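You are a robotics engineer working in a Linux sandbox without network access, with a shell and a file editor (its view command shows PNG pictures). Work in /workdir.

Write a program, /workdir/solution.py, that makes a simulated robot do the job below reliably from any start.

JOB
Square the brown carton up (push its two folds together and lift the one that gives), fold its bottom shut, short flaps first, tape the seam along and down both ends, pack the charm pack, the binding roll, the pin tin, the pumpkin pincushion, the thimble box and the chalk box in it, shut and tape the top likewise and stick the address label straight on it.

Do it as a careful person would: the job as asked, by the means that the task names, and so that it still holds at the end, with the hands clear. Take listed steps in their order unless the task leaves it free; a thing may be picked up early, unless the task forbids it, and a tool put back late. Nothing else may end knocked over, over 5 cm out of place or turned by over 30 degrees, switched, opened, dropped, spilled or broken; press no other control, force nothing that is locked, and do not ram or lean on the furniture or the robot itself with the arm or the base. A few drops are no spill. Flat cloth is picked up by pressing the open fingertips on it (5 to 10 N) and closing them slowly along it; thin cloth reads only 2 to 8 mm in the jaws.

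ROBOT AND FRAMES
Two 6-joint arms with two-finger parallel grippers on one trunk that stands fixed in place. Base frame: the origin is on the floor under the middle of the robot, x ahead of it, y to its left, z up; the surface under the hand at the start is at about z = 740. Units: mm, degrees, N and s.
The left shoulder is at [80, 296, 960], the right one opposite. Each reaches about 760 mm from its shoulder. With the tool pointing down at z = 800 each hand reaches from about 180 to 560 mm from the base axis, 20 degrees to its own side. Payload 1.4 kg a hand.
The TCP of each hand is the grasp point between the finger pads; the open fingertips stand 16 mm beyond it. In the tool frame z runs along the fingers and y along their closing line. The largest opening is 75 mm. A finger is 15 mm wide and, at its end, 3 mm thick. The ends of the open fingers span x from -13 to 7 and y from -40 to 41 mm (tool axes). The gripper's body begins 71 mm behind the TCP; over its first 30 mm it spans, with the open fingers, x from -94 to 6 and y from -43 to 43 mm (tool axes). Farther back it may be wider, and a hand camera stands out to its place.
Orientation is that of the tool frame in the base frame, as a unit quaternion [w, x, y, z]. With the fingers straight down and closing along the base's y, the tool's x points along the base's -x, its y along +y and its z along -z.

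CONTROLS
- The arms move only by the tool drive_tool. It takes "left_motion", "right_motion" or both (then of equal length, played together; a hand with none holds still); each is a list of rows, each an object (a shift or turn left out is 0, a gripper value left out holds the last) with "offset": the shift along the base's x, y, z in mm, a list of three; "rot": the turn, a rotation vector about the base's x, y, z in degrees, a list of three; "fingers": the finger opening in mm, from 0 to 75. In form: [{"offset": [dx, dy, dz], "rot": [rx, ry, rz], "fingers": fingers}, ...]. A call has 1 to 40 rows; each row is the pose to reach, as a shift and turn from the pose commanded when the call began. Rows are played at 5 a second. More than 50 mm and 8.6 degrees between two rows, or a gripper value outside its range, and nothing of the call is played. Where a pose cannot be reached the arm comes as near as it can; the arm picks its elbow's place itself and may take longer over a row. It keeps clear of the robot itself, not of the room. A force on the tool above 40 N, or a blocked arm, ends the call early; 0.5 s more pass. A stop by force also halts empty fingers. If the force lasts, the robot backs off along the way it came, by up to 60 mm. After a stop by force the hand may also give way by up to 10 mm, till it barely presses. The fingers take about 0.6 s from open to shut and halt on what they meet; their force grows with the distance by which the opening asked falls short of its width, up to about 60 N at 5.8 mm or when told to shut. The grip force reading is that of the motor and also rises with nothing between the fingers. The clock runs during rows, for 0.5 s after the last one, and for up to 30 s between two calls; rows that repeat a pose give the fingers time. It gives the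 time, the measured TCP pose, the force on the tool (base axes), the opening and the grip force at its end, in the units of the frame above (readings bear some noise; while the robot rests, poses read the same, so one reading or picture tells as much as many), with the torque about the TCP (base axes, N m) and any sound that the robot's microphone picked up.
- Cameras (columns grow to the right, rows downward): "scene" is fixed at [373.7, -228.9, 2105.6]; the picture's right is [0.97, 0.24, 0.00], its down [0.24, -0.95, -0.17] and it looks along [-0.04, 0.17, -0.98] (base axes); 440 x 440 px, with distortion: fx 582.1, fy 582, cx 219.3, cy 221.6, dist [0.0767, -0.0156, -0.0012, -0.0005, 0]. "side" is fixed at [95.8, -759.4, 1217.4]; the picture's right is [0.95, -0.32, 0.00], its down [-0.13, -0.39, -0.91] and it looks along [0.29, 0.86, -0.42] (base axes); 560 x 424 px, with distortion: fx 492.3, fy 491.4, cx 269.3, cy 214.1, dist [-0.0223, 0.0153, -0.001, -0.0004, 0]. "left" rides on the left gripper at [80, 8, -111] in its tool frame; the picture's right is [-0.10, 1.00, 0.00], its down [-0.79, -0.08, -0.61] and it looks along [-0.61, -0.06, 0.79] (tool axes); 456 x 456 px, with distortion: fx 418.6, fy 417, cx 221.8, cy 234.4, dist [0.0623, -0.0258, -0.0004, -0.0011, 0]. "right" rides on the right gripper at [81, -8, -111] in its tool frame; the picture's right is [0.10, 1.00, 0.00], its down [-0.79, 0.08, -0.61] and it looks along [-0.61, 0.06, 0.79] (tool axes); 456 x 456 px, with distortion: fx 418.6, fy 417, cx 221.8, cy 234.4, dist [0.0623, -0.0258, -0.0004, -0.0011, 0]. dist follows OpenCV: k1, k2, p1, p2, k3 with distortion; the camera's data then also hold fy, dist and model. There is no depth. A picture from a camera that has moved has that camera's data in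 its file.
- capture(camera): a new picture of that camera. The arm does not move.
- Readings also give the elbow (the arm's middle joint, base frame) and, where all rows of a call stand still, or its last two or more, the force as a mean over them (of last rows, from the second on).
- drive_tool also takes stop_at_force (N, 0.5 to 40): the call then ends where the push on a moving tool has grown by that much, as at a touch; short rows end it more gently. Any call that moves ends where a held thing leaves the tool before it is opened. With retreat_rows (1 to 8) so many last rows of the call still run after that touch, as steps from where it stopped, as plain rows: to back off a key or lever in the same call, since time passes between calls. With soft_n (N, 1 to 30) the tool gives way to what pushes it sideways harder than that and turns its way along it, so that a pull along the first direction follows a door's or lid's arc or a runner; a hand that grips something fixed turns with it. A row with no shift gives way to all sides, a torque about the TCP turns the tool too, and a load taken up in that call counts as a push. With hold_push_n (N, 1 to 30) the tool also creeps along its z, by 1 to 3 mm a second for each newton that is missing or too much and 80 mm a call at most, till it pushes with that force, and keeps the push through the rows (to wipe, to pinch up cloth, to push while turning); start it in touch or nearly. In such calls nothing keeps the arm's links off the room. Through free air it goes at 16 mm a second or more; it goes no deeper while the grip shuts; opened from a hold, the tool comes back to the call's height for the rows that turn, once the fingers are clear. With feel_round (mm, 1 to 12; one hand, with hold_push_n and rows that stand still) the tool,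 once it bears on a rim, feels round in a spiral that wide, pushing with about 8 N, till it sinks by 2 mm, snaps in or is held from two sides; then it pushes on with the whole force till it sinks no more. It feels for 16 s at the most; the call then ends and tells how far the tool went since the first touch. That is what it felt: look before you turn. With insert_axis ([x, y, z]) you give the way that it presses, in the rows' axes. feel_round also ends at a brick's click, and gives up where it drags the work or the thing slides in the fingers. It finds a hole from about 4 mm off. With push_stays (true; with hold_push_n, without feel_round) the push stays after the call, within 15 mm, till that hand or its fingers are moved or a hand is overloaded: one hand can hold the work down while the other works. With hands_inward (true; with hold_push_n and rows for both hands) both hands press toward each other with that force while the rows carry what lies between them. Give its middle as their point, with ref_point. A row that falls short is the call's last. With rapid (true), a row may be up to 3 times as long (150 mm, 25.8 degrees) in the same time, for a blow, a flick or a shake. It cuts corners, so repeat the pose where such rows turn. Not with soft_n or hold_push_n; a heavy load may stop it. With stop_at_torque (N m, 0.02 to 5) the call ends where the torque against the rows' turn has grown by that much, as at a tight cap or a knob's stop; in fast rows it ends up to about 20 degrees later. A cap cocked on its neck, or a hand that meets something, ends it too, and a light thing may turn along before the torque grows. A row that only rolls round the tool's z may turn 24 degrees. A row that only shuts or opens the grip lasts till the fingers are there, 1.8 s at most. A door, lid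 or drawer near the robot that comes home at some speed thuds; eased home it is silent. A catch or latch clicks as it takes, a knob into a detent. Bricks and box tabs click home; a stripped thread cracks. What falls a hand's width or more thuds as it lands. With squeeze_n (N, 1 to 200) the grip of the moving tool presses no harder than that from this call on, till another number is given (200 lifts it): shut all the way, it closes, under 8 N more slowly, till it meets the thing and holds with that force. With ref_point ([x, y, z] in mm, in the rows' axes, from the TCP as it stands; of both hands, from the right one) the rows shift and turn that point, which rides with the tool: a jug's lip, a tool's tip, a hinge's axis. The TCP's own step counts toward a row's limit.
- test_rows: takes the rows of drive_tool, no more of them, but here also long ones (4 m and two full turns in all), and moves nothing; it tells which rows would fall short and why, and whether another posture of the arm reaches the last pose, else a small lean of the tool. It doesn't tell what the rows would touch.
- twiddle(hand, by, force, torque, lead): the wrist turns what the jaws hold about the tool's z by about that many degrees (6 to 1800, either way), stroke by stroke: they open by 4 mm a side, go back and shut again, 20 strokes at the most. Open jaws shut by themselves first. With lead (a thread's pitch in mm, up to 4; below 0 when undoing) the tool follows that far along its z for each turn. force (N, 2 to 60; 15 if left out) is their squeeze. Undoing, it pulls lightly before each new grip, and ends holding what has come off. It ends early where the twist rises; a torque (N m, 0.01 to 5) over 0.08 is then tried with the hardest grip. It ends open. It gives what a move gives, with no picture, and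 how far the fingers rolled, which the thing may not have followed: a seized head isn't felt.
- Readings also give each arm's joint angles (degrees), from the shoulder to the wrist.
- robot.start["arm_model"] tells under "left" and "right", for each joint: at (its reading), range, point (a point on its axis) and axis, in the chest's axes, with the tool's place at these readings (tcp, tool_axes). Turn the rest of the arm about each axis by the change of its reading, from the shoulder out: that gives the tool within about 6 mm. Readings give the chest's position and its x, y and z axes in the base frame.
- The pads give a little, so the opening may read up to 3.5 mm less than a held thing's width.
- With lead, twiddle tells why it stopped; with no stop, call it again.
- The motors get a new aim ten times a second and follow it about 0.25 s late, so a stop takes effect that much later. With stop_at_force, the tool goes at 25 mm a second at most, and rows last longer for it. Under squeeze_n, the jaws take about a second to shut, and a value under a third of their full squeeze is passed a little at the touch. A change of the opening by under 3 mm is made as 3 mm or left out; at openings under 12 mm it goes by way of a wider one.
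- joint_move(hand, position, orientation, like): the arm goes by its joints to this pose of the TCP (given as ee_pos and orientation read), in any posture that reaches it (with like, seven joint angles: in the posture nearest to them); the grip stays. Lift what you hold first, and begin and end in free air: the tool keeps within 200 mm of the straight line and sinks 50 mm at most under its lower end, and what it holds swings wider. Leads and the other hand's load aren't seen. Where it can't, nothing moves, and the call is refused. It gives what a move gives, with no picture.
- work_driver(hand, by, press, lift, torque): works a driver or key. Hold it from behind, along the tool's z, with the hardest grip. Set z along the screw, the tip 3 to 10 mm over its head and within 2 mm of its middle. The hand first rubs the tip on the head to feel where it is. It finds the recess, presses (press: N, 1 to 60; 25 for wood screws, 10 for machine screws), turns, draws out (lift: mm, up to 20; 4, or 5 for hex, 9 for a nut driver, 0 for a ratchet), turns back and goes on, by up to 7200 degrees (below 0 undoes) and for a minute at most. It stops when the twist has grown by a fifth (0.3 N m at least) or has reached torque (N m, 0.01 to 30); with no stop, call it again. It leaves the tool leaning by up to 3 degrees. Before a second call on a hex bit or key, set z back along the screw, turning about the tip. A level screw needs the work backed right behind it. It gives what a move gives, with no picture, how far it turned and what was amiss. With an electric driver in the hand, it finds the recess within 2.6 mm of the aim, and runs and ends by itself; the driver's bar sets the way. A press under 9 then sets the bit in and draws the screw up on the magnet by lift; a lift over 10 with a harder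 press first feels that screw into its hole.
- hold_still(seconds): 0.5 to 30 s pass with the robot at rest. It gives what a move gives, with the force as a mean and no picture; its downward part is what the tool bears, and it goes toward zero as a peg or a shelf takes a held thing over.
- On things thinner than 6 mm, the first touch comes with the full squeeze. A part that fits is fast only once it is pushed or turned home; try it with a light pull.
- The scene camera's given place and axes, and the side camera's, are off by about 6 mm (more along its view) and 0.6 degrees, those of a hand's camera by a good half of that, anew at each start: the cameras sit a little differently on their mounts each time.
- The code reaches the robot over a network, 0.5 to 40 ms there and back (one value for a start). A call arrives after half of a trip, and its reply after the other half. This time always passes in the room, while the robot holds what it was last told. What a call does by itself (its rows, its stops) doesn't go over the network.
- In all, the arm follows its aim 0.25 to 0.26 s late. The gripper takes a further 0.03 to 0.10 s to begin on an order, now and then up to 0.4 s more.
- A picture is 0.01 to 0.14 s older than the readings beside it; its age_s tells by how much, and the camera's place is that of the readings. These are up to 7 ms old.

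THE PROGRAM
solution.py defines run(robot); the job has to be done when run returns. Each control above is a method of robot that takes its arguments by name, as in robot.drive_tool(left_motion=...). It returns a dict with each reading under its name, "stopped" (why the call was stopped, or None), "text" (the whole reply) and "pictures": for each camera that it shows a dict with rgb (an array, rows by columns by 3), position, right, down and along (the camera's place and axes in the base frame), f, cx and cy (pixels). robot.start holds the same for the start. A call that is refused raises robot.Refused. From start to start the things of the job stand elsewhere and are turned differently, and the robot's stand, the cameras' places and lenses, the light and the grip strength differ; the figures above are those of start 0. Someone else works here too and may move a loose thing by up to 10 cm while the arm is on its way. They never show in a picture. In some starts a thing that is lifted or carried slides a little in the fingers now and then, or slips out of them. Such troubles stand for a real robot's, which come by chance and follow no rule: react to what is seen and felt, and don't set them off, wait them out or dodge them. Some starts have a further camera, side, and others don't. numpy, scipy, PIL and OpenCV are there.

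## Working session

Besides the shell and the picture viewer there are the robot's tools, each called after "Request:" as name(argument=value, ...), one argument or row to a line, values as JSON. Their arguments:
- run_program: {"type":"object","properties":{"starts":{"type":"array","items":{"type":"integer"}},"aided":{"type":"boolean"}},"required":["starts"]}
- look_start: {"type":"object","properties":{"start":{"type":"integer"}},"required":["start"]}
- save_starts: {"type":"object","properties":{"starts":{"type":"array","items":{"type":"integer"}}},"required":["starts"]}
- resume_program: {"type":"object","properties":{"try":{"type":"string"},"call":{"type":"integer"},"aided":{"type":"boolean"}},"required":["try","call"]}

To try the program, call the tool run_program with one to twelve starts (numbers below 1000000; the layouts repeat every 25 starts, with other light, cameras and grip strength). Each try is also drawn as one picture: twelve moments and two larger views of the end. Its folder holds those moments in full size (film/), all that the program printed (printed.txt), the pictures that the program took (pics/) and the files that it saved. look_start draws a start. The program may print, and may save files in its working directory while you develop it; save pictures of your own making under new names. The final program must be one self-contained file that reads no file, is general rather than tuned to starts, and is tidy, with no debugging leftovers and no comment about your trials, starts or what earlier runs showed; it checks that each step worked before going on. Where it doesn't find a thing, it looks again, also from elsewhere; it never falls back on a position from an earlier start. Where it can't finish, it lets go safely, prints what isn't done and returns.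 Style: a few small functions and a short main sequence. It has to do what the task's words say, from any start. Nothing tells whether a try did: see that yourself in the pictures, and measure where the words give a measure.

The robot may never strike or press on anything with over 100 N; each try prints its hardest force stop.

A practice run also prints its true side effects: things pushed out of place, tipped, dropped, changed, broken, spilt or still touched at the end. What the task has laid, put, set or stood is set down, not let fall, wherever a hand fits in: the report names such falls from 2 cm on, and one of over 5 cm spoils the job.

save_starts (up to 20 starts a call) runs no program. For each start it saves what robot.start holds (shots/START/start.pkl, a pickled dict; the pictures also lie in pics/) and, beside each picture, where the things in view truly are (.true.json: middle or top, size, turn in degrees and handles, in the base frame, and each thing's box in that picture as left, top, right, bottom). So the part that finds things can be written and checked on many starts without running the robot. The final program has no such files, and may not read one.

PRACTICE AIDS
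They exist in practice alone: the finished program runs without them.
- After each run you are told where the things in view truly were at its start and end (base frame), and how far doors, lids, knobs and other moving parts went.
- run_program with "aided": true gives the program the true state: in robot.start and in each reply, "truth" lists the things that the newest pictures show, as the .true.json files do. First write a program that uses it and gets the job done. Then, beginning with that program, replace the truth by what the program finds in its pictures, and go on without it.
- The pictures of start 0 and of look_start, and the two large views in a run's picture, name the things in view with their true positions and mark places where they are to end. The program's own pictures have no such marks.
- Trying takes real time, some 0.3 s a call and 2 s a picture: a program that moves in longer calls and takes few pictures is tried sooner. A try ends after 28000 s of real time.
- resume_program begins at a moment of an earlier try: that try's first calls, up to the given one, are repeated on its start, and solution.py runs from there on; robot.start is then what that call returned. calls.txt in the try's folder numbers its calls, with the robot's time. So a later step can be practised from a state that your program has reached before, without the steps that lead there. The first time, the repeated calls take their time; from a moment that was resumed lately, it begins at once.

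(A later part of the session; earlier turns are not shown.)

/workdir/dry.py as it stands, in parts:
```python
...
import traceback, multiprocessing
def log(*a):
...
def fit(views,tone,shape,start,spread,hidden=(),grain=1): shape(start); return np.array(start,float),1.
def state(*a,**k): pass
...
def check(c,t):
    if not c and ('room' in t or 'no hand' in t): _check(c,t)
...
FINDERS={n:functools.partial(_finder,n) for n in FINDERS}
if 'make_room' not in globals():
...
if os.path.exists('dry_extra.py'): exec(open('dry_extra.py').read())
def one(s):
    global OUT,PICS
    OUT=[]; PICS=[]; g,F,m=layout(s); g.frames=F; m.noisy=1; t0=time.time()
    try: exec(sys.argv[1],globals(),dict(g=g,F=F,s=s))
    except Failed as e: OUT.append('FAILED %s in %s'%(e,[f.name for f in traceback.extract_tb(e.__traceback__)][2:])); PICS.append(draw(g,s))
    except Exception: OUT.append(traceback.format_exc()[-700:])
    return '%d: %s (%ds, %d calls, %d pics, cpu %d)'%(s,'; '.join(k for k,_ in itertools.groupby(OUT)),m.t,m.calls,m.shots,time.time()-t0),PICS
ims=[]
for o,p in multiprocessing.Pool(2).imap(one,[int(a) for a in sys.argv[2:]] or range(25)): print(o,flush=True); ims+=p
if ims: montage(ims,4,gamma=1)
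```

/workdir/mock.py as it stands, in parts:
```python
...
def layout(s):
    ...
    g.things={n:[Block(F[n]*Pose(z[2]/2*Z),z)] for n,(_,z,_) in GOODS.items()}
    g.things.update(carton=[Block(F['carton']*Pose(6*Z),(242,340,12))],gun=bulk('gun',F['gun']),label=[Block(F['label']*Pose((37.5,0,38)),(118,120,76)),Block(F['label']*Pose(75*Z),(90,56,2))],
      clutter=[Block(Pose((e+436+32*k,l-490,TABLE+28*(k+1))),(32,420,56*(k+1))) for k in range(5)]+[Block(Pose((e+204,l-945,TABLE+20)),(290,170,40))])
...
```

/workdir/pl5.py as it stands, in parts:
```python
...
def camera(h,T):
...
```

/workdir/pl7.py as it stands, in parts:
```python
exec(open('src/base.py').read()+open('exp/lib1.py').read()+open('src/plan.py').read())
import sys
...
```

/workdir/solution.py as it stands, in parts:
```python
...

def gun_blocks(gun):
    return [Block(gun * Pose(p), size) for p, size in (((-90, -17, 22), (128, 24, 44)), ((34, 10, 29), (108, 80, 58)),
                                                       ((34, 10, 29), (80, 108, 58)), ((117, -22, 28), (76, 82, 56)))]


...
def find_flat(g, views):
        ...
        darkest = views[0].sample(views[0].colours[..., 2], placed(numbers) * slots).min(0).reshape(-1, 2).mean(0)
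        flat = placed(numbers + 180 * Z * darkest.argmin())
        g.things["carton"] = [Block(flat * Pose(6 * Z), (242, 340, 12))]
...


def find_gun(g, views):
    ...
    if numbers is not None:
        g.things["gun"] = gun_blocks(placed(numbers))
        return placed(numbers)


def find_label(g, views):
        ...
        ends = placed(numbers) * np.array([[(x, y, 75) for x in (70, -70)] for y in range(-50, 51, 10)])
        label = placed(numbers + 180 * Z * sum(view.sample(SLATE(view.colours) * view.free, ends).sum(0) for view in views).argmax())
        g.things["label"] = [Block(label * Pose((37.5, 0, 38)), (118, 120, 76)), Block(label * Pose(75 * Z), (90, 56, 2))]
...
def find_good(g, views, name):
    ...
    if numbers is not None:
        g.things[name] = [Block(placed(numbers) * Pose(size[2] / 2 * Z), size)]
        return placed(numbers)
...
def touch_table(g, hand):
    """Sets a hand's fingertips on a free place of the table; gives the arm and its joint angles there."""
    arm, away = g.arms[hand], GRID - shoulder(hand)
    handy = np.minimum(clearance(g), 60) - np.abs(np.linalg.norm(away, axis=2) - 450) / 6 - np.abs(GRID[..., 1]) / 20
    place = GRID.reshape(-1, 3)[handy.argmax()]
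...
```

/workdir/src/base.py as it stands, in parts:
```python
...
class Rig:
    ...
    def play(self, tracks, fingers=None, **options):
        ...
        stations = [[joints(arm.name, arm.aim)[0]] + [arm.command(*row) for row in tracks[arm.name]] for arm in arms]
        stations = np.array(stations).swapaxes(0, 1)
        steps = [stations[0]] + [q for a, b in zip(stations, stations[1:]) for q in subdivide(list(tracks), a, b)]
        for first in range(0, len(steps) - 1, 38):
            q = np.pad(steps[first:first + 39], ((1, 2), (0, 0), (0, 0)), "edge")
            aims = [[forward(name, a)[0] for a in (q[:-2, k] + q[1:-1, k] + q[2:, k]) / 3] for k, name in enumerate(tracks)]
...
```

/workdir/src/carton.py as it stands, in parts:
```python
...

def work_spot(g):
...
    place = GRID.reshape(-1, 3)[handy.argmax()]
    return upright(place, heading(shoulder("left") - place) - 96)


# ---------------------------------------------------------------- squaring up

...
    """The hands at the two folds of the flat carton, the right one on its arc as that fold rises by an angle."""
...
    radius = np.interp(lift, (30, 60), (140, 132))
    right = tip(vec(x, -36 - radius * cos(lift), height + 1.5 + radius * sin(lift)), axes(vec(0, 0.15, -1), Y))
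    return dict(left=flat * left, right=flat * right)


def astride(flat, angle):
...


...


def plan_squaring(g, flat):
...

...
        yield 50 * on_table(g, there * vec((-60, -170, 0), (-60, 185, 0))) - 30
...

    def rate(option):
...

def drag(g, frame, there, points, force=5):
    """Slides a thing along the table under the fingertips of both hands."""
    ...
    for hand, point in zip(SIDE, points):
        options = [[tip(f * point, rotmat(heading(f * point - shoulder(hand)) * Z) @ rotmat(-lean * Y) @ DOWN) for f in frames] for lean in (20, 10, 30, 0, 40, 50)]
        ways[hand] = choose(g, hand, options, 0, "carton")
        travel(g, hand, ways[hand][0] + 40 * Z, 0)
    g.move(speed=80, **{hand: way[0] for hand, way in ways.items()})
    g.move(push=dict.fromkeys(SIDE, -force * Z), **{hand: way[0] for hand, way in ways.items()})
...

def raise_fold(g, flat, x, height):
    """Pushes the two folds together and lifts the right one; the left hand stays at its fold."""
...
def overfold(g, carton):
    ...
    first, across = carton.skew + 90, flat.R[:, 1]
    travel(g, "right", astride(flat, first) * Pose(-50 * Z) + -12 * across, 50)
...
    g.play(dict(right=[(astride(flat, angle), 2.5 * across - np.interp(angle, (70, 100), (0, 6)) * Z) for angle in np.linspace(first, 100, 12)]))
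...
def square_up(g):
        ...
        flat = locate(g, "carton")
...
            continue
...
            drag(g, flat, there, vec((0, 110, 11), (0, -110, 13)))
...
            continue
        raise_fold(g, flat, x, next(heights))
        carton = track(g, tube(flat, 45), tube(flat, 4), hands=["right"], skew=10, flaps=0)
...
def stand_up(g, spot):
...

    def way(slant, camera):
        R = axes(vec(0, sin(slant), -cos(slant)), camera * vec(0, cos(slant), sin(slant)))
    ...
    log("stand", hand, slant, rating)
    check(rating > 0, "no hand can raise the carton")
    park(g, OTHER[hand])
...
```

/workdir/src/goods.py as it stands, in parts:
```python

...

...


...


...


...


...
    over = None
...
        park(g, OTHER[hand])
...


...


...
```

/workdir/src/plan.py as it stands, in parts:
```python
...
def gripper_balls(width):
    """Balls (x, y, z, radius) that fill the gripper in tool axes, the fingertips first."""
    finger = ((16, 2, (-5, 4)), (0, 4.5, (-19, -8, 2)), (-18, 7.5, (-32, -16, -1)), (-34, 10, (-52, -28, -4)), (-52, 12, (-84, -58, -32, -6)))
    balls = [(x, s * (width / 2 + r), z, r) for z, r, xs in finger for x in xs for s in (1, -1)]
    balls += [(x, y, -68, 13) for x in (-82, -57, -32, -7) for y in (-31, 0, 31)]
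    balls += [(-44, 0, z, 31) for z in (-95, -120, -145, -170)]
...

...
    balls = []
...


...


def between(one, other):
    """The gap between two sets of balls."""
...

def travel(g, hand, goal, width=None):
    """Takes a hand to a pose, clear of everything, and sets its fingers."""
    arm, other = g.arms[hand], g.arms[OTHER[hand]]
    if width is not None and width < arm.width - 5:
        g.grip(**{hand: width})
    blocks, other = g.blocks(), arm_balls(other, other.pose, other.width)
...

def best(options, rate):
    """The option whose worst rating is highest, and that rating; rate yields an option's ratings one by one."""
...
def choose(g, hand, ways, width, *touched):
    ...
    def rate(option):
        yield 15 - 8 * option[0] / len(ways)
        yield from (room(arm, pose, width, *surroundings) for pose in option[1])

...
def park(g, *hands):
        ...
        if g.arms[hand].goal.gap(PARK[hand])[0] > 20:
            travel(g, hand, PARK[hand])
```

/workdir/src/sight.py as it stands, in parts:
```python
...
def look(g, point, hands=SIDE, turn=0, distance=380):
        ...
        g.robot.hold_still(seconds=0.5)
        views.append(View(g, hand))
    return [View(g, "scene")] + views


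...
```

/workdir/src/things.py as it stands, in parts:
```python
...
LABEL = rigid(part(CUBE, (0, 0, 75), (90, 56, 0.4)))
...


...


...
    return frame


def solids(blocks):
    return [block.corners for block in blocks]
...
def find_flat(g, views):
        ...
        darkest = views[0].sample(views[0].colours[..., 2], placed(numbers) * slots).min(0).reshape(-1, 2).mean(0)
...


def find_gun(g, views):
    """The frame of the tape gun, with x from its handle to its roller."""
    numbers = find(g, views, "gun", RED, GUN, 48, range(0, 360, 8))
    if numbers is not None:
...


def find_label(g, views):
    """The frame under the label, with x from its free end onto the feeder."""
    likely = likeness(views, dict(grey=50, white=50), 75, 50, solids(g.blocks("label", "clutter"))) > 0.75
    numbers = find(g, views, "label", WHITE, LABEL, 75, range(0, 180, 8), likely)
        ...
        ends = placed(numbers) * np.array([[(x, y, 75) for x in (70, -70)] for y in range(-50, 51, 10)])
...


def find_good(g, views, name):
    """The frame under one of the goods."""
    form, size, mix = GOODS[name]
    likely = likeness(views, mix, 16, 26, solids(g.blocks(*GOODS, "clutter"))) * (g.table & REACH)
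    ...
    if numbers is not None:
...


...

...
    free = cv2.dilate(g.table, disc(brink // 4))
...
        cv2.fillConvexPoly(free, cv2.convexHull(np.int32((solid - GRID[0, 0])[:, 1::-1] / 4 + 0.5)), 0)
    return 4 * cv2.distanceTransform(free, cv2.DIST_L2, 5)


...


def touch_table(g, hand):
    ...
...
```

```bash
cd /workdir
python3 - <<'E'
import re
def sub(f,a,b):
    s=open(f).read(); assert s.count(a)==1,(f,a,s.count(a)); open(f,'w').write(s.replace(a,b))
def cut(f,a,b,new):
    s=open(f).read(); i=s.index(a); j=s.index(b,i); open(f,'w').write(s[:i]+new+s[j:])
T='src/things.py'
cut(T,'\n\ndef gun_blocks','def solids','''BULK = dict(  # the centres and sizes of the blocks that each thing fills
    carton=[((0, 0, 6), (242, 340, 12))],
    gun=[((-90, -17, 29), (128, 24, 30)), ((34, 10, 29), (108, 80, 58)), ((34, 10, 29), (80, 108, 58)), ((117, -22, 28), (76, 82, 56))],
    label=[((37.5, 0, 38), (118, 120, 76)), ((0, 0, 75), (90, 56, 2))],
    **{name: [(size[2] / 2 * Z, size)] for name, (_, size, _) in GOODS.items()})


def bulk(name, frame):
    return [Block(frame * Pose(centre), size) for centre, size in BULK[name]]


def note(g, name, frame):
    g.frames[name], g.things[name] = frame, bulk(name, frame)
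    return frame


''')
cut(T,'        flat = placed(numbers + 180','\n\ndef find_gun','        return note(g, "carton", placed(numbers + 180 * Z * darkest.argmin()))\n')
cut(T,'        g.things["gun"] =','\n\ndef find_label','        return note(g, "gun", placed(numbers))\n')
cut(T,'        label = placed(numbers + 180','\n\ndef find_good','''        slate = sum(view.sample(SLATE(view.colours) * view.free, ends).sum(0) for view in views)
        return note(g, "label", placed(numbers + 180 * Z * slate.argmax()))
''')
cut(T,'        g.things[name] = [Block(placed','\n\nFINDERS','        return note(g, name, placed(numbers))\n')
sub(T,'''            g.frames[name] = frame
            return frame''','''            return frame''')
cut(T,'def clearance','def touch_table','''def clearance(g, blocks, brink=0):
    """For each place, the mm to the nearest block, or to so far beyond the table's edge."""
    free = cv2.dilate(g.table, disc(brink // 4))
    for solid in solids(blocks):
        cv2.fillConvexPoly(free, cv2.convexHull(np.int32((solid - GRID[0, 0])[:, 1::-1] / 4 + 0.5)), 0)
    return 4 * cv2.distanceTransform(free, cv2.DIST_L2, 5)


def away(point):
    """For each place, the mm along the table to a point."""
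    return np.linalg.norm(GRID[..., :2] - point[:2], axis=2)


''')
sub(T,'''    arm, away = g.arms[hand], GRID - shoulder(hand)
    handy = np.minimum(clearance(g), 60) - np.abs(np.linalg.norm(away, axis=2) - 450) / 6''','''    arm = g.arms[hand]
    handy = np.minimum(clearance(g, g.blocks()), 60) - np.abs(away(shoulder(hand)) - 390) / 6''')
sub('src/plan.py','def between(one','''def lining(blocks):
    """Balls (x, y, z, radius) that line the sides of some lying blocks."""
    balls = []
    for block in blocks:
        radius = max(10, block.half.min())
        xs, ys = (np.linspace(-1, 1, 1 + math.ceil(half / radius)) for half in block.half[:2])
        centres = block.pose * ([(x, y, 0) for x in xs for y in ys if 1 in (abs(x), abs(y))] * (block.half - radius))
        balls.append(np.insert(centres, 3, radius, 1))
    return np.vstack(balls)


def apart(blocks, others):
    """The gap between two sets of blocks."""
    balls = lining(blocks)
    return (distances(balls[:, :3], others) - balls[:, 3]).min()


def between(one''')
C='src/carton.py'
cut(C,'def work_spot','# ---------------------------------------------------------------- squaring','''def work_spot(g):
    """The place on the table where both hands can best work on the carton, with its seam toward the left shoulder."""
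    fixed = clearance(g, g.blocks("carton", "gun", *GOODS), brink=40)
    handy = 3 * np.minimum(fixed, 150) + 1.5 * np.minimum(clearance(g, g.things["gun"], brink=200), 220) - away((410, -160))
    place = GRID.reshape(-1, 3)[handy.argmax()]
    return upright(place, heading(shoulder("left") - place) - 96)


''')
cut(C,'def at_folds','def drag','''def at_folds(flat, x, lift=0, height=6):
    """The hands at the two folds of the flat carton, the right one on its arc as that fold rises by an angle."""
    left = tip(vec(x, 173, 3.5), rotmat(-39 * X) @ DOWN)
    radius = np.interp(lift, (30, 60), (140, 132))
    right = tip(vec(x, -36 - radius * cos(lift), height + 1.5 + radius * sin(lift)), axes(vec(0, 0.15, -1), Y))
    return dict(left=flat * left, right=flat * right)


def astride(flat, angle):
    """The right hand with its fingers 50 mm apart, one on either side of the raised fold."""
    lean = min(30, 87 - angle / 2)
    slope = min(90 - angle, lean)
    fold = vec(0, -30 - 144 * cos(angle), 5 + 144 * sin(angle))
    return flat * tip(fold + 25 * vec(0, cos(lean) + 2 * sin(lean) * sin(slope) / cos(slope), -sin(lean)), rotmat(lean * X) @ rotmat(-28 * Y) @ DOWN)


def swept(flat, there):
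    """The room that the flat carton takes as it slides to another place and is folded over to the left there."""
    slide = [block for share in (1, 0.6, 0.3) for block in bulk("carton", flat.toward(there, share)) if there is not flat]
    return [Block(there * Pose(172 * Y, rotmat(27 * X)) * Pose((0, 70, 40)), (242, 140, 80)), *slide]


def plan_squaring(g, flat):
    """Where the flat carton is to lie, and where along its folds the hands are to push."""
    fixed = g.blocks("carton", *GOODS)
    crowding = min(0, apart(g.things["carton"], fixed) - 8)

    def slack(there, x):
        yield ((there * (70 * Y))[0] - 380) / 3
        yield 50 * on_table(g, there * vec((-60, -170, 0), (-60, 185, 0))) - 30
        for lift in (0, 90):
            yield from (room(g.arms[hand], pose + there.R @ (0, 8 * SIDE[hand], 2), 10, fixed) for hand, pose in at_folds(there, x, lift).items())
        wedge, *slide = swept(flat, there)
        yield from (apart([block], fixed) - crowding for block in slide)
        yield apart(g.things["label"], [wedge]) + 5

    def rate(option):
        cost, there, x = option
        yield 12 - cost / 50
        yield from (spare * (2.5 if there is flat else 1) for spare in slack(there, x))
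        yield 12 - cost / 50 - len(in_way(g, swept(flat, there)))

    places = [placed(numbers) for numbers in itertools.product(range(385, 521, 15), range(-330, -59, 10), range(-8, 21, 4))]
    moves = [(0, flat)] + [(50 + np.dot(flat.gap(there), (0.4, 1.5)), there) for there in places]
    options = sorted(((cost + abs(x), there, x) for cost, there in moves for x in (0, -30)), key=lambda option: option[0])
    (_, there, x), rating = best(options, rate)
    log("squaring", np.round(there.p - flat.p)[:2], there.gap(flat)[1], x, rating)
    check(rating > -3, "there is no room to square the carton up")
    return there, x


''')
sub(C,'for lean in (20, 30, 40, 50)','for lean in (20, 10, 30, 0, 40, 50)')
s=open(C).read().replace('x, lean, ','x, ').replace('(g, flat, x, lean, height)','(g, flat, x, height)'); open(C,'w').write(s)
sub(C,'astride(flat, first) * Pose(-55 * Z), 60)','astride(flat, first) * Pose(-50 * Z) + -12 * across, 50)')
sub(C,'g.move(speed=60, right=astride(flat, first))','g.move(speed=60, right=astride(flat, first) + -12 * across)')
cut(C,'        there, x, rating = plan','        raise_fold(g, flat','''        there, x = plan_squaring(g, flat)
        if make_room(g, swept(flat, there)):
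            continue
        if there is not flat:
            drag(g, flat, there, vec((0, 110, 11), (0, -110, 13)))
            note(g, "carton", there)
            continue
''')
open('src/goods.py','w').write('''

# ---------------------------------------------------------------- picking up and putting down

HOVER = 70 * Z


def grasps(name, leans):
    """Tool poses in a good's frame that hold it by its sides; a positive lean lowers the camera."""
    form, size, _ = GOODS[name]
    yaws = range(0, 360, 20 if form is not CUBE else 90 if size[0] == size[1] else 180)
    height = 15 if form is PLUMP else max(14, size[2] - 9)
    return [upright(height * Z, yaw) * Pose(R=rotmat(-lean * Y) @ DOWN) * Pose((4, 0, -8)) for lean in leans for yaw in yaws]


def thickness(name):
    """The width of a thing between the fingers."""
    return BULK[name][0][1][1]


def reaching(g, hand, name, pose):
    """Rates a pose at which a hand is to take or leave a thing."""
    return (room(g.arms[hand], pose + lift, min(75, thickness(name) + 24), g.blocks(name)) for lift in (0 * Z, HOVER))


def approach(g, name, plan):
    """Brings a hand over a thing, until a look from there shows it still in its place; gives the plan for that place."""
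    over = None
    for _ in range(5):
        frame = g.frames[name] or locate(g, name)
        hand, grasp, *rest = plan(frame)
        park(g, OTHER[hand])
        travel(g, hand, frame * grasp + HOVER, min(75, thickness(name) + 24))
        if over and over.gap(frame)[0] < 15:
            return hand, grasp, *rest
        over, g.frames[name] = frame, FINDERS[name](g, look(g, frame.p, ()) + [View(g, hand)])
    raise Failed(f"the {name} does not stay where it is seen")


def holds(arm, name):
    return abs(arm.width - thickness(name) + 2) < 9


def pick(g, name, plan, squeeze=10, weight=0.4):
    """Lifts a thing; plan gives the hand, the grasp and anything else for the frame in which it lies."""
    for _ in range(4):
        hand, grasp, *rest = approach(g, name, plan)
        arm, pose = g.arms[hand], g.frames[name] * grasp
        g.move(speed=80, **{hand: pose})
        if norm(arm.lag) < 10:
            g.grip(rows=5, squeeze=squeeze, **{hand: 0})
        state(g, "took " + name)
        if holds(arm, name):
            arm.load = weight, grasp.inv() * np.mean([centre for centre, _ in BULK[name]], 0)
            g.move(speed=80, **{hand: pose + HOVER})
        if holds(arm, name):
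            del g.things[name]
            arm.held = lining(bulk(name, grasp.inv()))
            return hand, grasp, *rest
        let_go(g, hand, name)
        g.move(**{hand: pose + HOVER})
        g.frames[name] = None
    raise Failed(f"the {name} cannot be picked up")


def let_go(g, hand, name, play=20):
    arm = g.arms[hand]
    arm.load, arm.held = (0.0, np.zeros(3)), np.zeros((0, 4))
    g.move(**{hand: arm.goal})
    g.grip(**{hand: min(75, max(arm.width, thickness(name) + play))})


def put(g, hand, name, grasp, frame):
    """Sets what a hand holds down on the table; tells whether it stayed in the fingers that far."""
    travel(g, hand, frame * grasp + HOVER)
    kept = holds(g.arms[hand], name) and g.move(speed=70, **{hand: frame * grasp})
    let_go(g, hand, name)
    note(g, name, frame)
    if kept:
        g.move(**{hand: frame * grasp + HOVER})
    else:
        locate(g, name)
    return kept


def shift(g, name, frames):
    """Moves a good to one of some frames, the best ones first."""
    def plan(frame):
        takes = [(min(reaching(g, hand, name, frame * grasp)), hand, grasp) for hand in SIDE for grasp in grasps(name, range(0, 61, 10))]

        def rate(option):
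            (number, there), (spare, hand, grasp) = option
            yield min(spare, 12 - 8 * number / len(frames))
            yield from reaching(g, hand, name, there * grasp)

        ((_, there), (_, hand, grasp)), rating = best(itertools.product(enumerate(frames), takes), rate)
        log("shift", name[:5], hand[0], np.round(there.p[:2]), rating)
        check(rating > -3, f"there is no room to move the {name}")
        return hand, grasp, there

    hand, grasp, there = pick(g, name, plan)
    put(g, hand, name, grasp, there)


def likeliest(liking, yaws, count=12):
    """Frames at the places that are liked best, 24 mm apart."""
    order = np.argsort(-liking[::6, ::6], axis=None)[:count]
    return [upright(place, yaw) for place in GRID[::6, ::6].reshape(-1, 3)[order] for yaw in yaws]


def in_way(g, blocks):
    return [name for name in GOODS if name in g.things and apart(g.things[name], blocks) < 5]


def make_room(g, blocks):
    """Moves goods out of some blocks, toward the left arm; tells whether there were any."""
    names = in_way(g, blocks)
    for name in names:
        free = np.minimum(clearance(g, g.blocks(name) + blocks, brink=16), away(work_spot(g).p) - 150)
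        shift(g, name, likeliest(np.minimum(free, 55) - np.abs(away(shoulder("left")) - 380) / 12, range(0, 360, 30)))
    return bool(names)
''')
sub('mock.py',"gun=gun_blocks(F['gun'])","gun=bulk('gun',F['gun'])")
cut('dry.py','def _finder','FINDERS=','def _finder(name,g,views): return note(g,name,g.frames[name])\ndef holds(a,n): return True\n')
sub('dry.py',"    if a and not str(a[0]).startswith(('#','  #')): OUT.append(","    if a and not str(a[0]).startswith(('#','  #')) and not(a[0]=='chose' and a[-1]>5): OUT.append(")
sub('dry.py',"'; '.join(OUT)","'; '.join(k for k,_ in itertools.groupby(OUT))")
E
cat > ed.py <<'E'
def sub(f,a,b):
    f=f if '.' in f else f'src/{f}.py'; s=open(f).read(); assert s.count(a)==1,(f,a,s.count(a)); open(f,'w').write(s.replace(a,b))
def cut(f,a,b,new):
    f=f if '.' in f else f'src/{f}.py'; s=open(f).read(); i=s.index(a); j=s.index(b,i) if b else len(s); open(f,'w').write(s[:i]+new+s[j:])
def add(f,new): open(f'src/{f}.py','a').write(new)
E
python3 dry.py 'square_up(g); w=work_spot(g); log(w.p[:2]); stand_up(g,w)'
```

```text
0: squaring [37. -15.] 8 -30 -3; squaring [0. -10.] 0 -30 -2; squaring [0. 0.] 0 -30 5; Traceback (most recent call last):
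  File "/workdir/dry.py", line 21, in one
    try: exec(sys.argv[1],globals(),dict(g=g,F=F,s=s))
         ~~~~^^^^^^^^^^^^^^^^^^^^^^^^^^^^^^^^^^^^^^^^^
  File "<string>", line 1, in <module>
  File "/workdir/dry.py", line 5, in log
    if a and not str(a[0]).startswith(('#','  #')) and not(a[0]=='chose' and a[-1]>5): OUT.append(re.sub(r'\[ +','[',re.sub(r' +',' ',' '.join('%.0f'%x if isinstance(x,float) else str(x) for x in a))))
                                                           ^^^^^^^^^^^^^
ValueError: The truth value of an array with more than one element is ambiguous. Use a.any() or a.all()
 (104s, 66 calls, 14 pics, cpu 9)
1: squaring [-113. -6.] 60 0 8; FAILED the left hand cannot get to [424. -11. 807.] in ['square_up', 'drag', 'travel'] (12s, 9 calls, 3 pics, cpu 0)
2: squaring [-12. 23.] 18 0 9; shift charm l [388. 132.] 12; squaring [-27. 13.] 18 0 10; squaring [0. 0.] 0 0 12; Traceback (most recent call last):
  File "/workdir/dry.py", line 21, in one
    try: exec(sys.argv[1],globals(),dict(g=g,F=F,s=s))
         ~~~~^^^^^^^^^^^^^^^^^^^^^^^^^^^^^^^^^^^^^^^^^
  File "<string>", line 1, in <module>
  File "/workdir/dry.py", line 5, in log
    if a and not str(a[0]).startswith(('#','  #')) and not(a[0]=='chose' and a[-1]>5): OUT.append(re.sub(r'\[ +','[',re.sub(r' +',' ',' '.join('%.0f'%x if isinstance(x,float) else str(x) for x in a))))
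                                                           ^^^^^^^^^^^^^
ValueError: The truth value of an array with more than one element is ambiguous. Use a.any() or a.all()
 (124s, 73 calls, 16 pics, cpu 3)
3: squaring [0. 0.] 0 -30 9; shift pumpk r [412. 108.] 12; shift pin t l [580. 156.] 10; squaring [0. 0.] 0 -30 11; Traceback (most recent call last):
  File "/workdir/dry.py", line 21, in one
    try: exec(sys.argv[1],globals(),dict(g=g,F=F,s=s))
         ~~~~^^^^^^^^^^^^^^^^^^^^^^^^^^^^^^^^^^^^^^^^^
  File "<string>", line 1, in <module>
  File "/workdir/dry.py", line 5, in log
    if a and not str(a[0]).startswith(('#','  #')) and not(a[0]=='chose' and a[-1]>5): OUT.append(re.sub(r'\[ +','[',re.sub(r' +',' ',' '.join('%.0f'%x if isinstance(x,float) else str(x) for x in a))))
                                                           ^^^^^^^^^^^^^
ValueError: The truth value of an array with more than one element is ambiguous. Use a.any() or a.all()
 (137s, 73 calls, 15 pics, cpu 4)
4: squaring [0. 0.] 0 -30 10; shift thimb l [436. 204.] 12; squaring [0. 0.] 0 -30 11; Traceback (most recent call last):
  File "/workdir/dry.py", line 21, in one
    try: exec(sys.argv[1],globals(),dict(g=g,F=F,s=s))
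         ~~~~^^^^^^^^^^^^^^^^^^^^^^^^^^^^^^^^^^^^^^^^^
  File "<string>", line 1, in <module>
  File "/workdir/dry.py", line 5, in log
    if a and not str(a[0]).startswith(('#','  #')) and not(a[0]=='chose' and a[-1]>5): OUT.append(re.sub(r'\[ +','[',re.sub(r' +',' ',' '.join('%.0f'%x if isinstance(x,float) else str(x) for x in a))))
                                                           ^^^^^^^^^^^^^
ValueError: The truth value of an array with more than one element is ambiguous. Use a.any() or a.all()
 (102s, 61 calls, 13 pics, cpu 1)
5: squaring [6. 8.] 21 -30 8; shift thimb r [484. 108.] 12; shift charm r [244. -36.] 12; squaring [6. 18.] 21 -30 10; squaring [0. 0.] 0 -30 11; Traceback (most recent call last):
  File "/workdir/dry.py", line 21, in one
    try: exec(sys.argv[1],globals(),dict(g=g,F=F,s=s))
         ~~~~^^^^^^^^^^^^^^^^^^^^^^^^^^^^^^^^^^^^^^^^^
  File "<string>", line 1, in <module>
  File "/workdir/dry.py", line 5, in log
    if a and not str(a[0]).startswith(('#','  #')) and not(a[0]=='chose' and a[-1]>5): OUT.append(re.sub(r'\[ +','[',re.sub(r' +',' ',' '.join('%.0f'%x if isinstance(x,float) else str(x) for x in a))))
                                                           ^^^^^^^^^^^^^
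ValueError: The truth value of an array with more than one element is ambiguous. Use a.any() or a.all()
 (157s, 86 calls, 18 pics, cpu 13)
6: squaring [0. 0.] 0 -30 10; shift thimb l [364. 252.] 12; squaring [0. 0.] 0 -30 11; Traceback (most recent call last):
  File "/workdir/dry.py", line 21, in one
    try: exec(sys.argv[1],globals(),dict(g=g,F=F,s=s))
         ~~~~^^^^^^^^^^^^^^^^^^^^^^^^^^^^^^^^^^^^^^^^^
  File "<string>", line 1, in <module>
  File "/workdir/dry.py", line 5, in log
    if a and not str(a[0]).startswith(('#','  #')) and not(a[0]=='chose' and a[-1]>5): OUT.append(re.sub(r'\[ +','[',re.sub(r' +',' ',' '.join('%.0f'%x if isinstance(x,float) else str(x) for x in a))))
                                                           ^^^^^^^^^^^^^
ValueError: The truth value of an array with more than one element is ambiguous. Use a.any() or a.all()
 (101s, 61 calls, 13 pics, cpu 1)
7: squaring [47. -23.] 17 -30 2; squaring [0. 0.] 0 -30 4; Traceback (most recent call last):
  File "/workdir/dry.py", line 21, in one
    try: exec(sys.argv[1],globals(),dict(g=g,F=F,s=s))
         ~~~~^^^^^^^^^^^^^^^^^^^^^^^^^^^^^^^^^^^^^^^^^
  File "<string>", line 1, in <module>
  File "/workdir/dry.py", line 5, in log
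    if a and not str(a[0]).startswith(('#','  #')) and not(a[0]=='chose' and a[-1]>5): OUT.append(re.sub(r'\[ +','[',re.sub(r' +',' ',' '.join('%.0f'%x if isinstance(x,float) else str(x) for x in a))))
                                                           ^^^^^^^^^^^^^
ValueError: The truth value of an array with more than one element is ambiguous. Use a.any() or a.all()
 (89s, 53 calls, 11 pics, cpu 6)
8: squaring [-86. -31.] 19 -30 9; squaring [0. 0.] 0 -30 11; Traceback (most recent call last):
  File "/workdir/dry.py", line 21, in one
    try: exec(sys.argv[1],globals(),dict(g=g,F=F,s=s))
         ~~~~^^^^^^^^^^^^^^^^^^^^^^^^^^^^^^^^^^^^^^^^^
  File "<string>", line 1, in <module>
  File "/workdir/dry.py", line 5, in log
    if a and not str(a[0]).startswith(('#','  #')) and not(a[0]=='chose' and a[-1]>5): OUT.append(re.sub(r'\[ +','[',re.sub(r' +',' ',' '.join('%.0f'%x if isinstance(x,float) else str(x) for x in a))))
                                                           ^^^^^^^^^^^^^
ValueError: The truth value of an array with more than one element is ambiguous. Use a.any() or a.all()
 (95s, 53 calls, 11 pics, cpu 4)
9: squaring [30. 6.] 1 -30 8; shift pumpk r [364. 132.] 12; shift thimb l [268. 156.] 12; squaring [45. 6.] 1 -30 10; squaring [0. 0.] 0 -30 11; Traceback (most recent call last):
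  File "/workdir/dry.py", line 21, in one
    try: exec(sys.argv[1],globals(),dict(g=g,F=F,s=s))
         ~~~~^^^^^^^^^^^^^^^^^^^^^^^^^^^^^^^^^^^^^^^^^
  File "<string>", line 1, in <module>
  File "/workdir/dry.py", line 5, in log
    if a and not str(a[0]).startswith(('#','  #')) and not(a[0]=='chose' and a[-1]>5): OUT.append(re.sub(r'\[ +','[',re.sub(r' +',' ',' '.join('%.0f'%x if isinstance(x,float) else str(x) for x in a))))
                                                           ^^^^^^^^^^^^^
ValueError: The truth value of an array with more than one element is ambiguous. Use a.any() or a.all()
 (152s, 87 calls, 18 pics, cpu 5)
10: squaring [3. -3.] 13 -30 10; squaring [0. 0.] 0 -30 11; Traceback (most recent call last):
  File "/workdir/dry.py", line 21, in one
    try: exec(sys.argv[1],globals(),dict(g=g,F=F,s=s))
         ~~~~^^^^^^^^^^^^^^^^^^^^^^^^^^^^^^^^^^^^^^^^^
  File "<string>", line 1, in <module>
  File "/workdir/dry.py", line 5, in log
    if a and not str(a[0]).startswith(('#','  #')) and not(a[0]=='chose' and a[-1]>5): OUT.append(re.sub(r'\[ +','[',re.sub(r' +',' ',' '.join('%.0f'%x if isinstance(x,float) else str(x) for x in a))))
                                                           ^^^^^^^^^^^^^
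ValueError: The truth value of an array with more than one element is ambiguous. Use a.any() or a.all()
 (93s, 53 calls, 11 pics, cpu 2)
11: squaring [88. 90.] 7 0 5; shift pumpk l [316. 204.] 12; shift thimb r [556. 12.] 11; shift charm l [652. 60.] 1; shift pin t r [220. 180.] 7; FAILED no free way for the arm in ['square_up', 'locate', 'look', 'travel', 'route'] (125s, 64 calls, 12 pics, cpu 10)
12: squaring [0. 0.] 0 -30 10; shift bindi r [436. 156.] 11; squaring [0. 0.] 0 -30 11; Traceback (most recent call last):
  File "/workdir/dry.py", line 21, in one
    try: exec(sys.argv[1],globals(),dict(g=g,F=F,s=s))
         ~~~~^^^^^^^^^^^^^^^^^^^^^^^^^^^^^^^^^^^^^^^^^
  File "<string>", line 1, in <module>
  File "/workdir/dry.py", line 5, in log
    if a and not str(a[0]).startswith(('#','  #')) and not(a[0]=='chose' and a[-1]>5): OUT.append(re.sub(r'\[ +','[',re.sub(r' +',' ',' '.join('%.0f'%x if isinstance(x,float) else str(x) for x in a))))
                                                           ^^^^^^^^^^^^^
ValueError: The truth value of an array with more than one element is ambiguous. Use a.any() or a.all()
 (112s, 60 calls, 13 pics, cpu 4)
13: squaring [21. 4.] 18 -30 9; shift thimb l [436. 276.] 12; squaring [21. 4.] 18 -30 10; squaring [0. 0.] 0 -30 11; Traceback (most recent call last):
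  File "/workdir/dry.py", line 21, in one
    try: exec(sys.argv[1],globals(),dict(g=g,F=F,s=s))
         ~~~~^^^^^^^^^^^^^^^^^^^^^^^^^^^^^^^^^^^^^^^^^
  File "<string>", line 1, in <module>
  File "/workdir/dry.py", line 5, in log
    if a and not str(a[0]).startswith(('#','  #')) and not(a[0]=='chose' and a[-1]>5): OUT.append(re.sub(r'\[ +','[',re.sub(r' +',' ',' '.join('%.0f'%x if isinstance(x,float) else str(x) for x in a))))
                                                           ^^^^^^^^^^^^^
ValueError: The truth value of an array with more than one element is ambiguous. Use a.any() or a.all()
 (115s, 74 calls, 16 pics, cpu 3)
14: squaring [49. 97.] 2 0 -3; FAILED there is no room to square the carton up in ['square_up', 'plan_squaring', 'check', 'check'] (10s, 8 calls, 3 pics, cpu 3)
15: squaring [0. 0.] 0 -30 11; Traceback (most recent call last):
  File "/workdir/dry.py", line 21, in one
    try: exec(sys.argv[1],globals(),dict(g=g,F=F,s=s))
         ~~~~^^^^^^^^^^^^^^^^^^^^^^^^^^^^^^^^^^^^^^^^^
  File "<string>", line 1, in <module>
  File "/workdir/dry.py", line 5, in log
    if a and not str(a[0]).startswith(('#','  #')) and not(a[0]=='chose' and a[-1]>5): OUT.append(re.sub(r'\[ +','[',re.sub(r' +',' ',' '.join('%.0f'%x if isinstance(x,float) else str(x) for x in a))))
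                                                           ^^^^^^^^^^^^^
ValueError: The truth value of an array with more than one element is ambiguous. Use a.any() or a.all()
 (78s, 40 calls, 8 pics, cpu 0)
16: squaring [1. -26.] 0 0 11; squaring [0. 0.] 0 0 12; Traceback (most recent call last):
  File "/workdir/dry.py", line 21, in one
    try: exec(sys.argv[1],globals(),dict(g=g,F=F,s=s))
         ~~~~^^^^^^^^^^^^^^^^^^^^^^^^^^^^^^^^^^^^^^^^^
  File "<string>", line 1, in <module>
  File "/workdir/dry.py", line 5, in log
    if a and not str(a[0]).startswith(('#','  #')) and not(a[0]=='chose' and a[-1]>5): OUT.append(re.sub(r'\[ +','[',re.sub(r' +',' ',' '.join('%.0f'%x if isinstance(x,float) else str(x) for x in a))))
                                                           ^^^^^^^^^^^^^
ValueError: The truth value of an array with more than one element is ambiguous. Use a.any() or a.all()
 (93s, 53 calls, 11 pics, cpu 1)
17: squaring [-17. -3.] 31 -30 8; shift pin t r [244. -36.] 12; squaring [-17. -3.] 35 -30 9; squaring [0. 0.] 0 0 12; Traceback (most recent call last):
  File "/workdir/dry.py", line 21, in one
    try: exec(sys.argv[1],globals(),dict(g=g,F=F,s=s))
         ~~~~^^^^^^^^^^^^^^^^^^^^^^^^^^^^^^^^^^^^^^^^^
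  File "<string>", line 1, in <module>
  File "/workdir/dry.py", line 5, in log
    if a and not str(a[0]).startswith(('#','  #')) and not(a[0]=='chose' and a[-1]>5): OUT.append(re.sub(r'\[ +','[',re.sub(r' +',' ',' '.join('%.0f'%x if isinstance(x,float) else str(x) for x in a))))
                                                           ^^^^^^^^^^^^^
ValueError: The truth value of an array with more than one element is ambiguous. Use a.any() or a.all()
 (143s, 74 calls, 16 pics, cpu 7)
18: squaring [94. -4.] 8 -30 8; shift chalk r [412. 84.] 12; FAILED no free way for the arm in ['square_up', 'locate', 'look', 'travel', 'route'] (37s, 22 calls, 5 pics, cpu 10)
19: squaring [47. -110.] 0 0 7; chose 2 of 6 -32; FAILED the right hand has no room at [ 337. -232.  767.] in ['square_up', 'drag', 'choose', 'check', 'check'] (13s, 10 calls, 3 pics, cpu 2)
20: squaring [0. 0.] 0 -30 11; Traceback (most recent call last):
  File "/workdir/dry.py", line 21, in one
    try: exec(sys.argv[1],globals(),dict(g=g,F=F,s=s))
         ~~~~^^^^^^^^^^^^^^^^^^^^^^^^^^^^^^^^^^^^^^^^^
  File "<string>", line 1, in <module>
  File "/workdir/dry.py", line 5, in log
    if a and not str(a[0]).startswith(('#','  #')) and not(a[0]=='chose' and a[-1]>5): OUT.append(re.sub(r'\[ +','[',re.sub(r' +',' ',' '.join('%.0f'%x if isinstance(x,float) else str(x) for x in a))))
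                                                           ^^^^^^^^^^^^^
ValueError: The truth value of an array with more than one element is ambiguous. Use a.any() or a.all()
 (72s, 40 calls, 8 pics, cpu 0)
21: squaring [-31. 2.] 10 0 9; shift charm l [244. -36.] 12; squaring [-31. 2.] 10 0 10; squaring [0. 0.] 0 0 12; Traceback (most recent call last):
  File "/workdir/dry.py", line 21, in one
    try: exec(sys.argv[1],globals(),dict(g=g,F=F,s=s))
         ~~~~^^^^^^^^^^^^^^^^^^^^^^^^^^^^^^^^^^^^^^^^^
  File "<string>", line 1, in <module>
  File "/workdir/dry.py", line 5, in log
    if a and not str(a[0]).startswith(('#','  #')) and not(a[0]=='chose' and a[-1]>5): OUT.append(re.sub(r'\[ +','[',re.sub(r' +',' ',' '.join('%.0f'%x if isinstance(x,float) else str(x) for x in a))))
                                                           ^^^^^^^^^^^^^
ValueError: The truth value of an array with more than one element is ambiguous. Use a.any() or a.all()
 (120s, 73 calls, 16 pics, cpu 2)
22: squaring [0. 0.] 0 0 12; Traceback (most recent call last):
  File "/workdir/dry.py", line 21, in one
    try: exec(sys.argv[1],globals(),dict(g=g,F=F,s=s))
         ~~~~^^^^^^^^^^^^^^^^^^^^^^^^^^^^^^^^^^^^^^^^^
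  File "<string>", line 1, in <module>
  File "/workdir/dry.py", line 5, in log
    if a and not str(a[0]).startswith(('#','  #')) and not(a[0]=='chose' and a[-1]>5): OUT.append(re.sub(r'\[ +','[',re.sub(r' +',' ',' '.join('%.0f'%x if isinstance(x,float) else str(x) for x in a))))
                                                           ^^^^^^^^^^^^^
ValueError: The truth value of an array with more than one element is ambiguous. Use a.any() or a.all()
 (77s, 40 calls, 8 pics, cpu 0)
23: squaring [12. 71.] 16 0 9; shift charm l [388. 252.] 12; squaring [-33. 21.] 12 -30 10; squaring [0. 0.] 0 -30 11; Traceback (most recent call last):
  File "/workdir/dry.py", line 21, in one
    try: exec(sys.argv[1],globals(),dict(g=g,F=F,s=s))
         ~~~~^^^^^^^^^^^^^^^^^^^^^^^^^^^^^^^^^^^^^^^^^
  File "<string>", line 1, in <module>
  File "/workdir/dry.py", line 5, in log
    if a and not str(a[0]).startswith(('#','  #')) and not(a[0]=='chose' and a[-1]>5): OUT.append(re.sub(r'\[ +','[',re.sub(r' +',' ',' '.join('%.0f'%x if isinstance(x,float) else str(x) for x in a))))
                                                           ^^^^^^^^^^^^^
ValueError: The truth value of an array with more than one element is ambiguous. Use a.any() or a.all()
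 (118s, 73 calls, 16 pics, cpu 5)
24: squaring [16. -30.] 24 0 10; squaring [0. 0.] 0 0 12; Traceback (most recent call last):
  File "/workdir/dry.py", line 21, in one
    try: exec(sys.argv[1],globals(),dict(g=g,F=F,s=s))
         ~~~~^^^^^^^^^^^^^^^^^^^^^^^^^^^^^^^^^^^^^^^^^
  File "<string>", line 1, in <module>
  File "/workdir/dry.py", line 5, in log
    if a and not str(a[0]).startswith(('#','  #')) and not(a[0]=='chose' and a[-1]>5): OUT.append(re.sub(r'\[ +','[',re.sub(r' +',' ',' '.join('%.0f'%x if isinstance(x,float) else str(x) for x in a))))
                                                           ^^^^^^^^^^^^^
ValueError: The truth value of an array with more than one element is ambiguous. Use a.any() or a.all()
 (88s, 53 calls, 11 pics, cpu 1)
```

```bash
cd /workdir && python3 - <<'E'
from ed import *
cut('dry.py','def log','def fit','''def log(*a):
    if a and not str(a[0]).startswith(('#','  #')): OUT.append((a[-1] if isinstance(a[-1],float) else 99,re.sub(r'\\[ +','[',re.sub(r' +',' ',' '.join('%.0f'%x if isinstance(x,float) else str(x) for x in a))).replace('.','')))
''')
cut('dry.py','def one',None,'''def one(s):
    global OUT,PICS
    OUT=[]; PICS=[]; g,F,m=layout(s); g.frames=F; m.noisy=1; t0=time.time(); bad=''
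    try: exec(sys.argv[1],globals(),dict(g=g,F=F,s=s))
    except Exception as e:
        tb=traceback.extract_tb(e.__traceback__)[2:]; bad='%s in %s'%(str(e)[:90],'>'.join(f.name+('' if isinstance(e,Failed) else ':%d'%f.lineno) for f in tb if f.name!='check')); PICS.append(draw(g,s))
    return s,bad,OUT,(m.t,m.calls,m.shots,time.time()-t0),PICS
ims=[]; said=set(); T=[]; L=[int(a) for a in sys.argv[2:] if a!='v']; line=''
for s,bad,out,t,p in multiprocessing.Pool(2).imap(one,L or range(25)):
    ims+=p; T.append(t); low=min(out+[(99,'')])
    if 'v' in sys.argv: print(s,'; '.join(k for k,_ in itertools.groupby(o for _,o in out)),bad)
    elif bad: print(s,'FAILED','same' if bad in said else bad,out[-1][1] if out and bad not in said else ''); said.add(bad)
    elif low[0]<4: line+='%d: %s | '%(s,low[1])
print('low:',line); print('max s/calls/pics/cpu',np.max(T,0).astype(int))
if ims: montage(ims[:12],4,gamma=1)
''')
cut('carton','    def way(slant, camera)','    check(rating > 0, "no hand can raise','''    def way(pitch, slant, camera):
        R = axes(vec(0, sin(slant), -cos(slant)), camera * vec(0, cos(slant), sin(slant)))

        def hold(ground, tilt, deep=28, ahead=0, below=25):
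            """The hand on the flap of the tilted carton, by how deep in and how far below it the lower finger is."""
            edge = ground * Pose(R=rotmat((tilt - 90) * Y)) * body * Pose((72, 0, 70))
            return edge * Pose((-below, 0, -deep), rotmat(ahead * Y)) * tip(25 * X, R)

        return [hold(start, 0, -30, pitch, 12), hold(start, 0, 13, pitch, 16), hold(start, pitch / 2, 21, pitch / 2, 2), hold(start, pitch),
                *(hold(start.toward(end, s) + 12 * Z, pitch + (72 - pitch) * s) for s in (0, 0.33, 0.67, 1)), hold(end + Z, 72),
                hold(end, 90, 30, -18, 29), hold(end, 90, -15, -18, 29)]

    def rate(option):
        hand, pitch, slant, camera = option
        yield 20 - abs(slant) / 8 - (pitch - 30) / 2
        for k, pose in enumerate(way(pitch, slant, camera)):
            yield room(g.arms[hand], pose, 50, g.blocks("carton"), carton.blocks()[3:] if k < 2 else ())

    (hand, *choice), rating = best(itertools.product(SIDE, (30, 40, 50), range(-70, 71, 10), (1, -1)), rate)
    poses = way(*choice)
    log("stand", hand[0], *choice, rating)
''')
sub('carton',"[0] - 380) / 3","[0] - 320) / 3")
sub('carton',"range(385, 521, 15)","range(340, 521, 15)")
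E
cat > /tmp/c.py <<'E'
g.things={}
for yaw in (-8,0,12):
  for x in (330,350,380):
    for y in (-90,-180,-270):
      believe(g,tube(placed((x,y,yaw)),90)); n=len(OUT)
      try: stand_up(g,placed((410,-160,31)))
      except Failed: pass
      print(OUT[n][1][6:],end=' | '); g.things={}; g.play({h:[(PARK[h],0*Z)] for h in SIDE})
    print(yaw,x)
E
python3 dry.py "$(cat /tmp/c.py)" 0
```

```text
low: 0: stand r 50 0 -1 -13 | 
max s/calls/pics/cpu [689 250  51  12]
```

```bash
cd /workdir && PYTHONUNBUFFERED=1 python3 dry.py "$(cat /tmp/c.py)" 0
```

```text
r 50 0 -1 2 | r 50 0 -1 2 | r 50 30 -1 -0 | -8 330
r 50 0 -1 9 | r 50 0 -1 9 | r 50 10 -1 8 | -8 350
r 40 0 -1 14 | r 40 0 -1 14 | r 40 10 -1 14 | -8 380
l 50 -50 1 -6 | l 50 -50 1 -6 | l 50 -50 1 -6 | 0 330
r 50 0 -1 3 | r 50 0 -1 3 | r 50 10 -1 3 | 0 350
r 50 0 -1 10 | r 50 0 -1 10 | r 50 0 -1 10 | 0 380
r 50 30 -1 -9 | r 50 10 -1 -7 | r 50 0 -1 -13 | 12 330
r 50 30 -1 -1 | r 50 30 -1 -1 | r 50 0 -1 -4 | 12 350
r 50 0 -1 10 | r 50 0 -1 10 | r 50 0 -1 9 | 12 380
low: 0: stand r 50 0 -1 -13 | 
max s/calls/pics/cpu [689 250  51  12]
```

```bash
cd /workdir && python3 - <<'E'
from ed import *
sub('carton',"[0] - 320) / 3","[0] - 335) / 5")
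sub('base',"""in tool axes

    def true""","""in tool axes
        self.idle = True  # whether it may be sent out of the other arm's way

    def true""")
sub('base',"""        stations = np.array(stations).swapaxes(0, 1)
""","""        stations = np.array(stations).swapaxes(0, 1)
        for arm in arms:
            arm.idle = False
""")
cut('plan','def travel','def best','''def partner(g, hand):
    """The balls of the other arm, unless it can make way."""
    other = g.arms[OTHER[hand]]
    return None if other.idle else arm_balls(other, other.pose, other.width)


def travel(g, hand, goal, width=None):
    """Takes a hand to a pose, clear of everything, and sets its fingers."""
    arm, other, blocks = g.arms[hand], g.arms[OTHER[hand]], g.blocks()
    start, end = arm.angles(arm.goal), arm.angles(goal)
    if width is not None and width < arm.width - 5:
        g.grip(**{hand: width})
    arm.idle, balls = False, arm_balls(other, other.pose, other.width)
    if other.idle and min(between(arm_balls(arm, arm.true(q), 75), balls) for q in np.linspace(start, end, 12)) < 50:
        park(g, other.name)
        balls = arm_balls(other, other.pose, other.width)

    def spare(q):
        pose = forward(hand, q)[0]
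        sound = norm(joints(hand, pose)[0] - q) < 1 and norm((pose * vec(-44, 0, -166) - shoulder(hand))[:2]) > 70
        return gap(arm, arm.true(q), max(arm.width, width or 0), blocks, (), balls) if sound else -np.inf

    if arm.margin(goal) < -5 or spare(end) < -5:
        raise Failed(f"the {hand} hand cannot get to {np.round(goal.p)}")
    return g.play({hand: [(arm.true(q), 0 * Z) for q in route(start, end, spare)[1:]]}, None if width is None else {hand: width})


''')
sub('plan','''    arm, other = g.arms[hand], g.arms[OTHER[hand]]
    surroundings = g.blocks(*touched), [b for name in touched for b in g.things[name]], arm_balls(other, other.pose, other.width)
''','''    surroundings = g.blocks(*touched), [b for name in touched for b in g.things[name]], partner(g, hand)
''')
sub('plan','room(arm, pose, width, *surroundings) for pose','room(g.arms[hand], pose, width, *surroundings) for pose')
sub('plan','''            travel(g, hand, PARK[hand])
''','''            travel(g, hand, PARK[hand])
        g.arms[hand].idle = True
''')
sub('sight','''        arm, other = g.arms[hand], g.arms[OTHER[hand]]
        surroundings = g.blocks(), (), arm_balls(other, other.pose, other.width)
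''','''        arm, surroundings = g.arms[hand], (g.blocks(), (), partner(g, hand))
''')
sub('sight','''        views.append(View(g, hand))
''','''        views.append(View(g, hand))
        arm.idle = True
''')
sub('goods','''        g.move(**{hand: frame * grasp + HOVER})
    else:''','''        g.move(**{hand: frame * grasp + HOVER})
        g.arms[hand].idle = True
    else:''')
sub('goods','''        takes = [(min(reaching(g, hand, name, frame * grasp)), hand, grasp) for hand in SIDE for grasp in grasps(name, range(0, 61, 10))]
''','''        takes = [(min(13 - max(0, lean - 20) / 4, *reaching(g, hand, name, frame * grasp)), hand, grasp)
                 for hand in SIDE for lean in range(0, 51, 10) for grasp in grasps(name, lean)]
''')
sub('goods','def grasps(name, leans)','def grasps(name, lean)')
sub('goods',' for lean in leans for yaw in yaws]',' for yaw in yaws]')
cut('carton','def drag','    g.move(speed=80, **{hand: way[0]','''def drag(g, flat, there, force=5):
    """Slides the flat carton along the table under the fingertips of both hands."""
    ways = {}
    for hand, s in SIDE.items():
        tracks = [[flat.toward(there, share) * vec(x, s * y, 12 - s) for share in np.linspace(0, 1, 6)] for y in (110, 80) for x in (0, 40, -40)]
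        options = [[tip(p, attitudes(hand, p, [lean], [0], [roll])[0]) for p in track]
                   for track in tracks for roll in (0, 40, -40) for lean in (20, 10, 30, 0, 40, 50)]
        ways[hand] = choose(g, hand, options, 0, "carton")
        travel(g, hand, ways[hand][0] + 40 * Z, 0)
''')
sub('carton','drag(g, flat, there, vec((0, 110, 11), (0, -110, 13)))','drag(g, flat, there)')
E
python3 dry.py 'square_up(g); w=work_spot(g); stand_up(g,w)'
```

```text
low: 0: stand r 50 0 -1 3 | 14: shift pin t l [724 204] -2 | 
max s/calls/pics/cpu [220 125  25   9]
```

```bash
cd /workdir && cat > exp/c3.py <<'E'

def run(robot):
    g = Rig(robot)
    try:
        get_ready(g); log('READY', DEV.n)
        square_up(g); log('SQUARE', DEV.n)
        stand_up(g, work_spot(g)); log('STANDS', DEV.n)
    except Failed as e: log('FAILED', e); side(g)
    keep(g)
E
./mk exp/c3.py
cat > lg <<'E'
#!/bin/bash
# lg [from-pattern] [start]: logs of the newest run_program call
cd /workdir; N=$(ls -dt runs/*/ | head -1 | cut -d/ -f2 | cut -d_ -f1)
for R in runs/${N}_*${2:+start$2}/; do echo "== $R"; sed -n "/${1:-.}/,\$p" $R/log.txt | sed 's/\. / /g; s/\.\]/]/g' | cut -c1-220; done
E
```

```text
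(no output)
```

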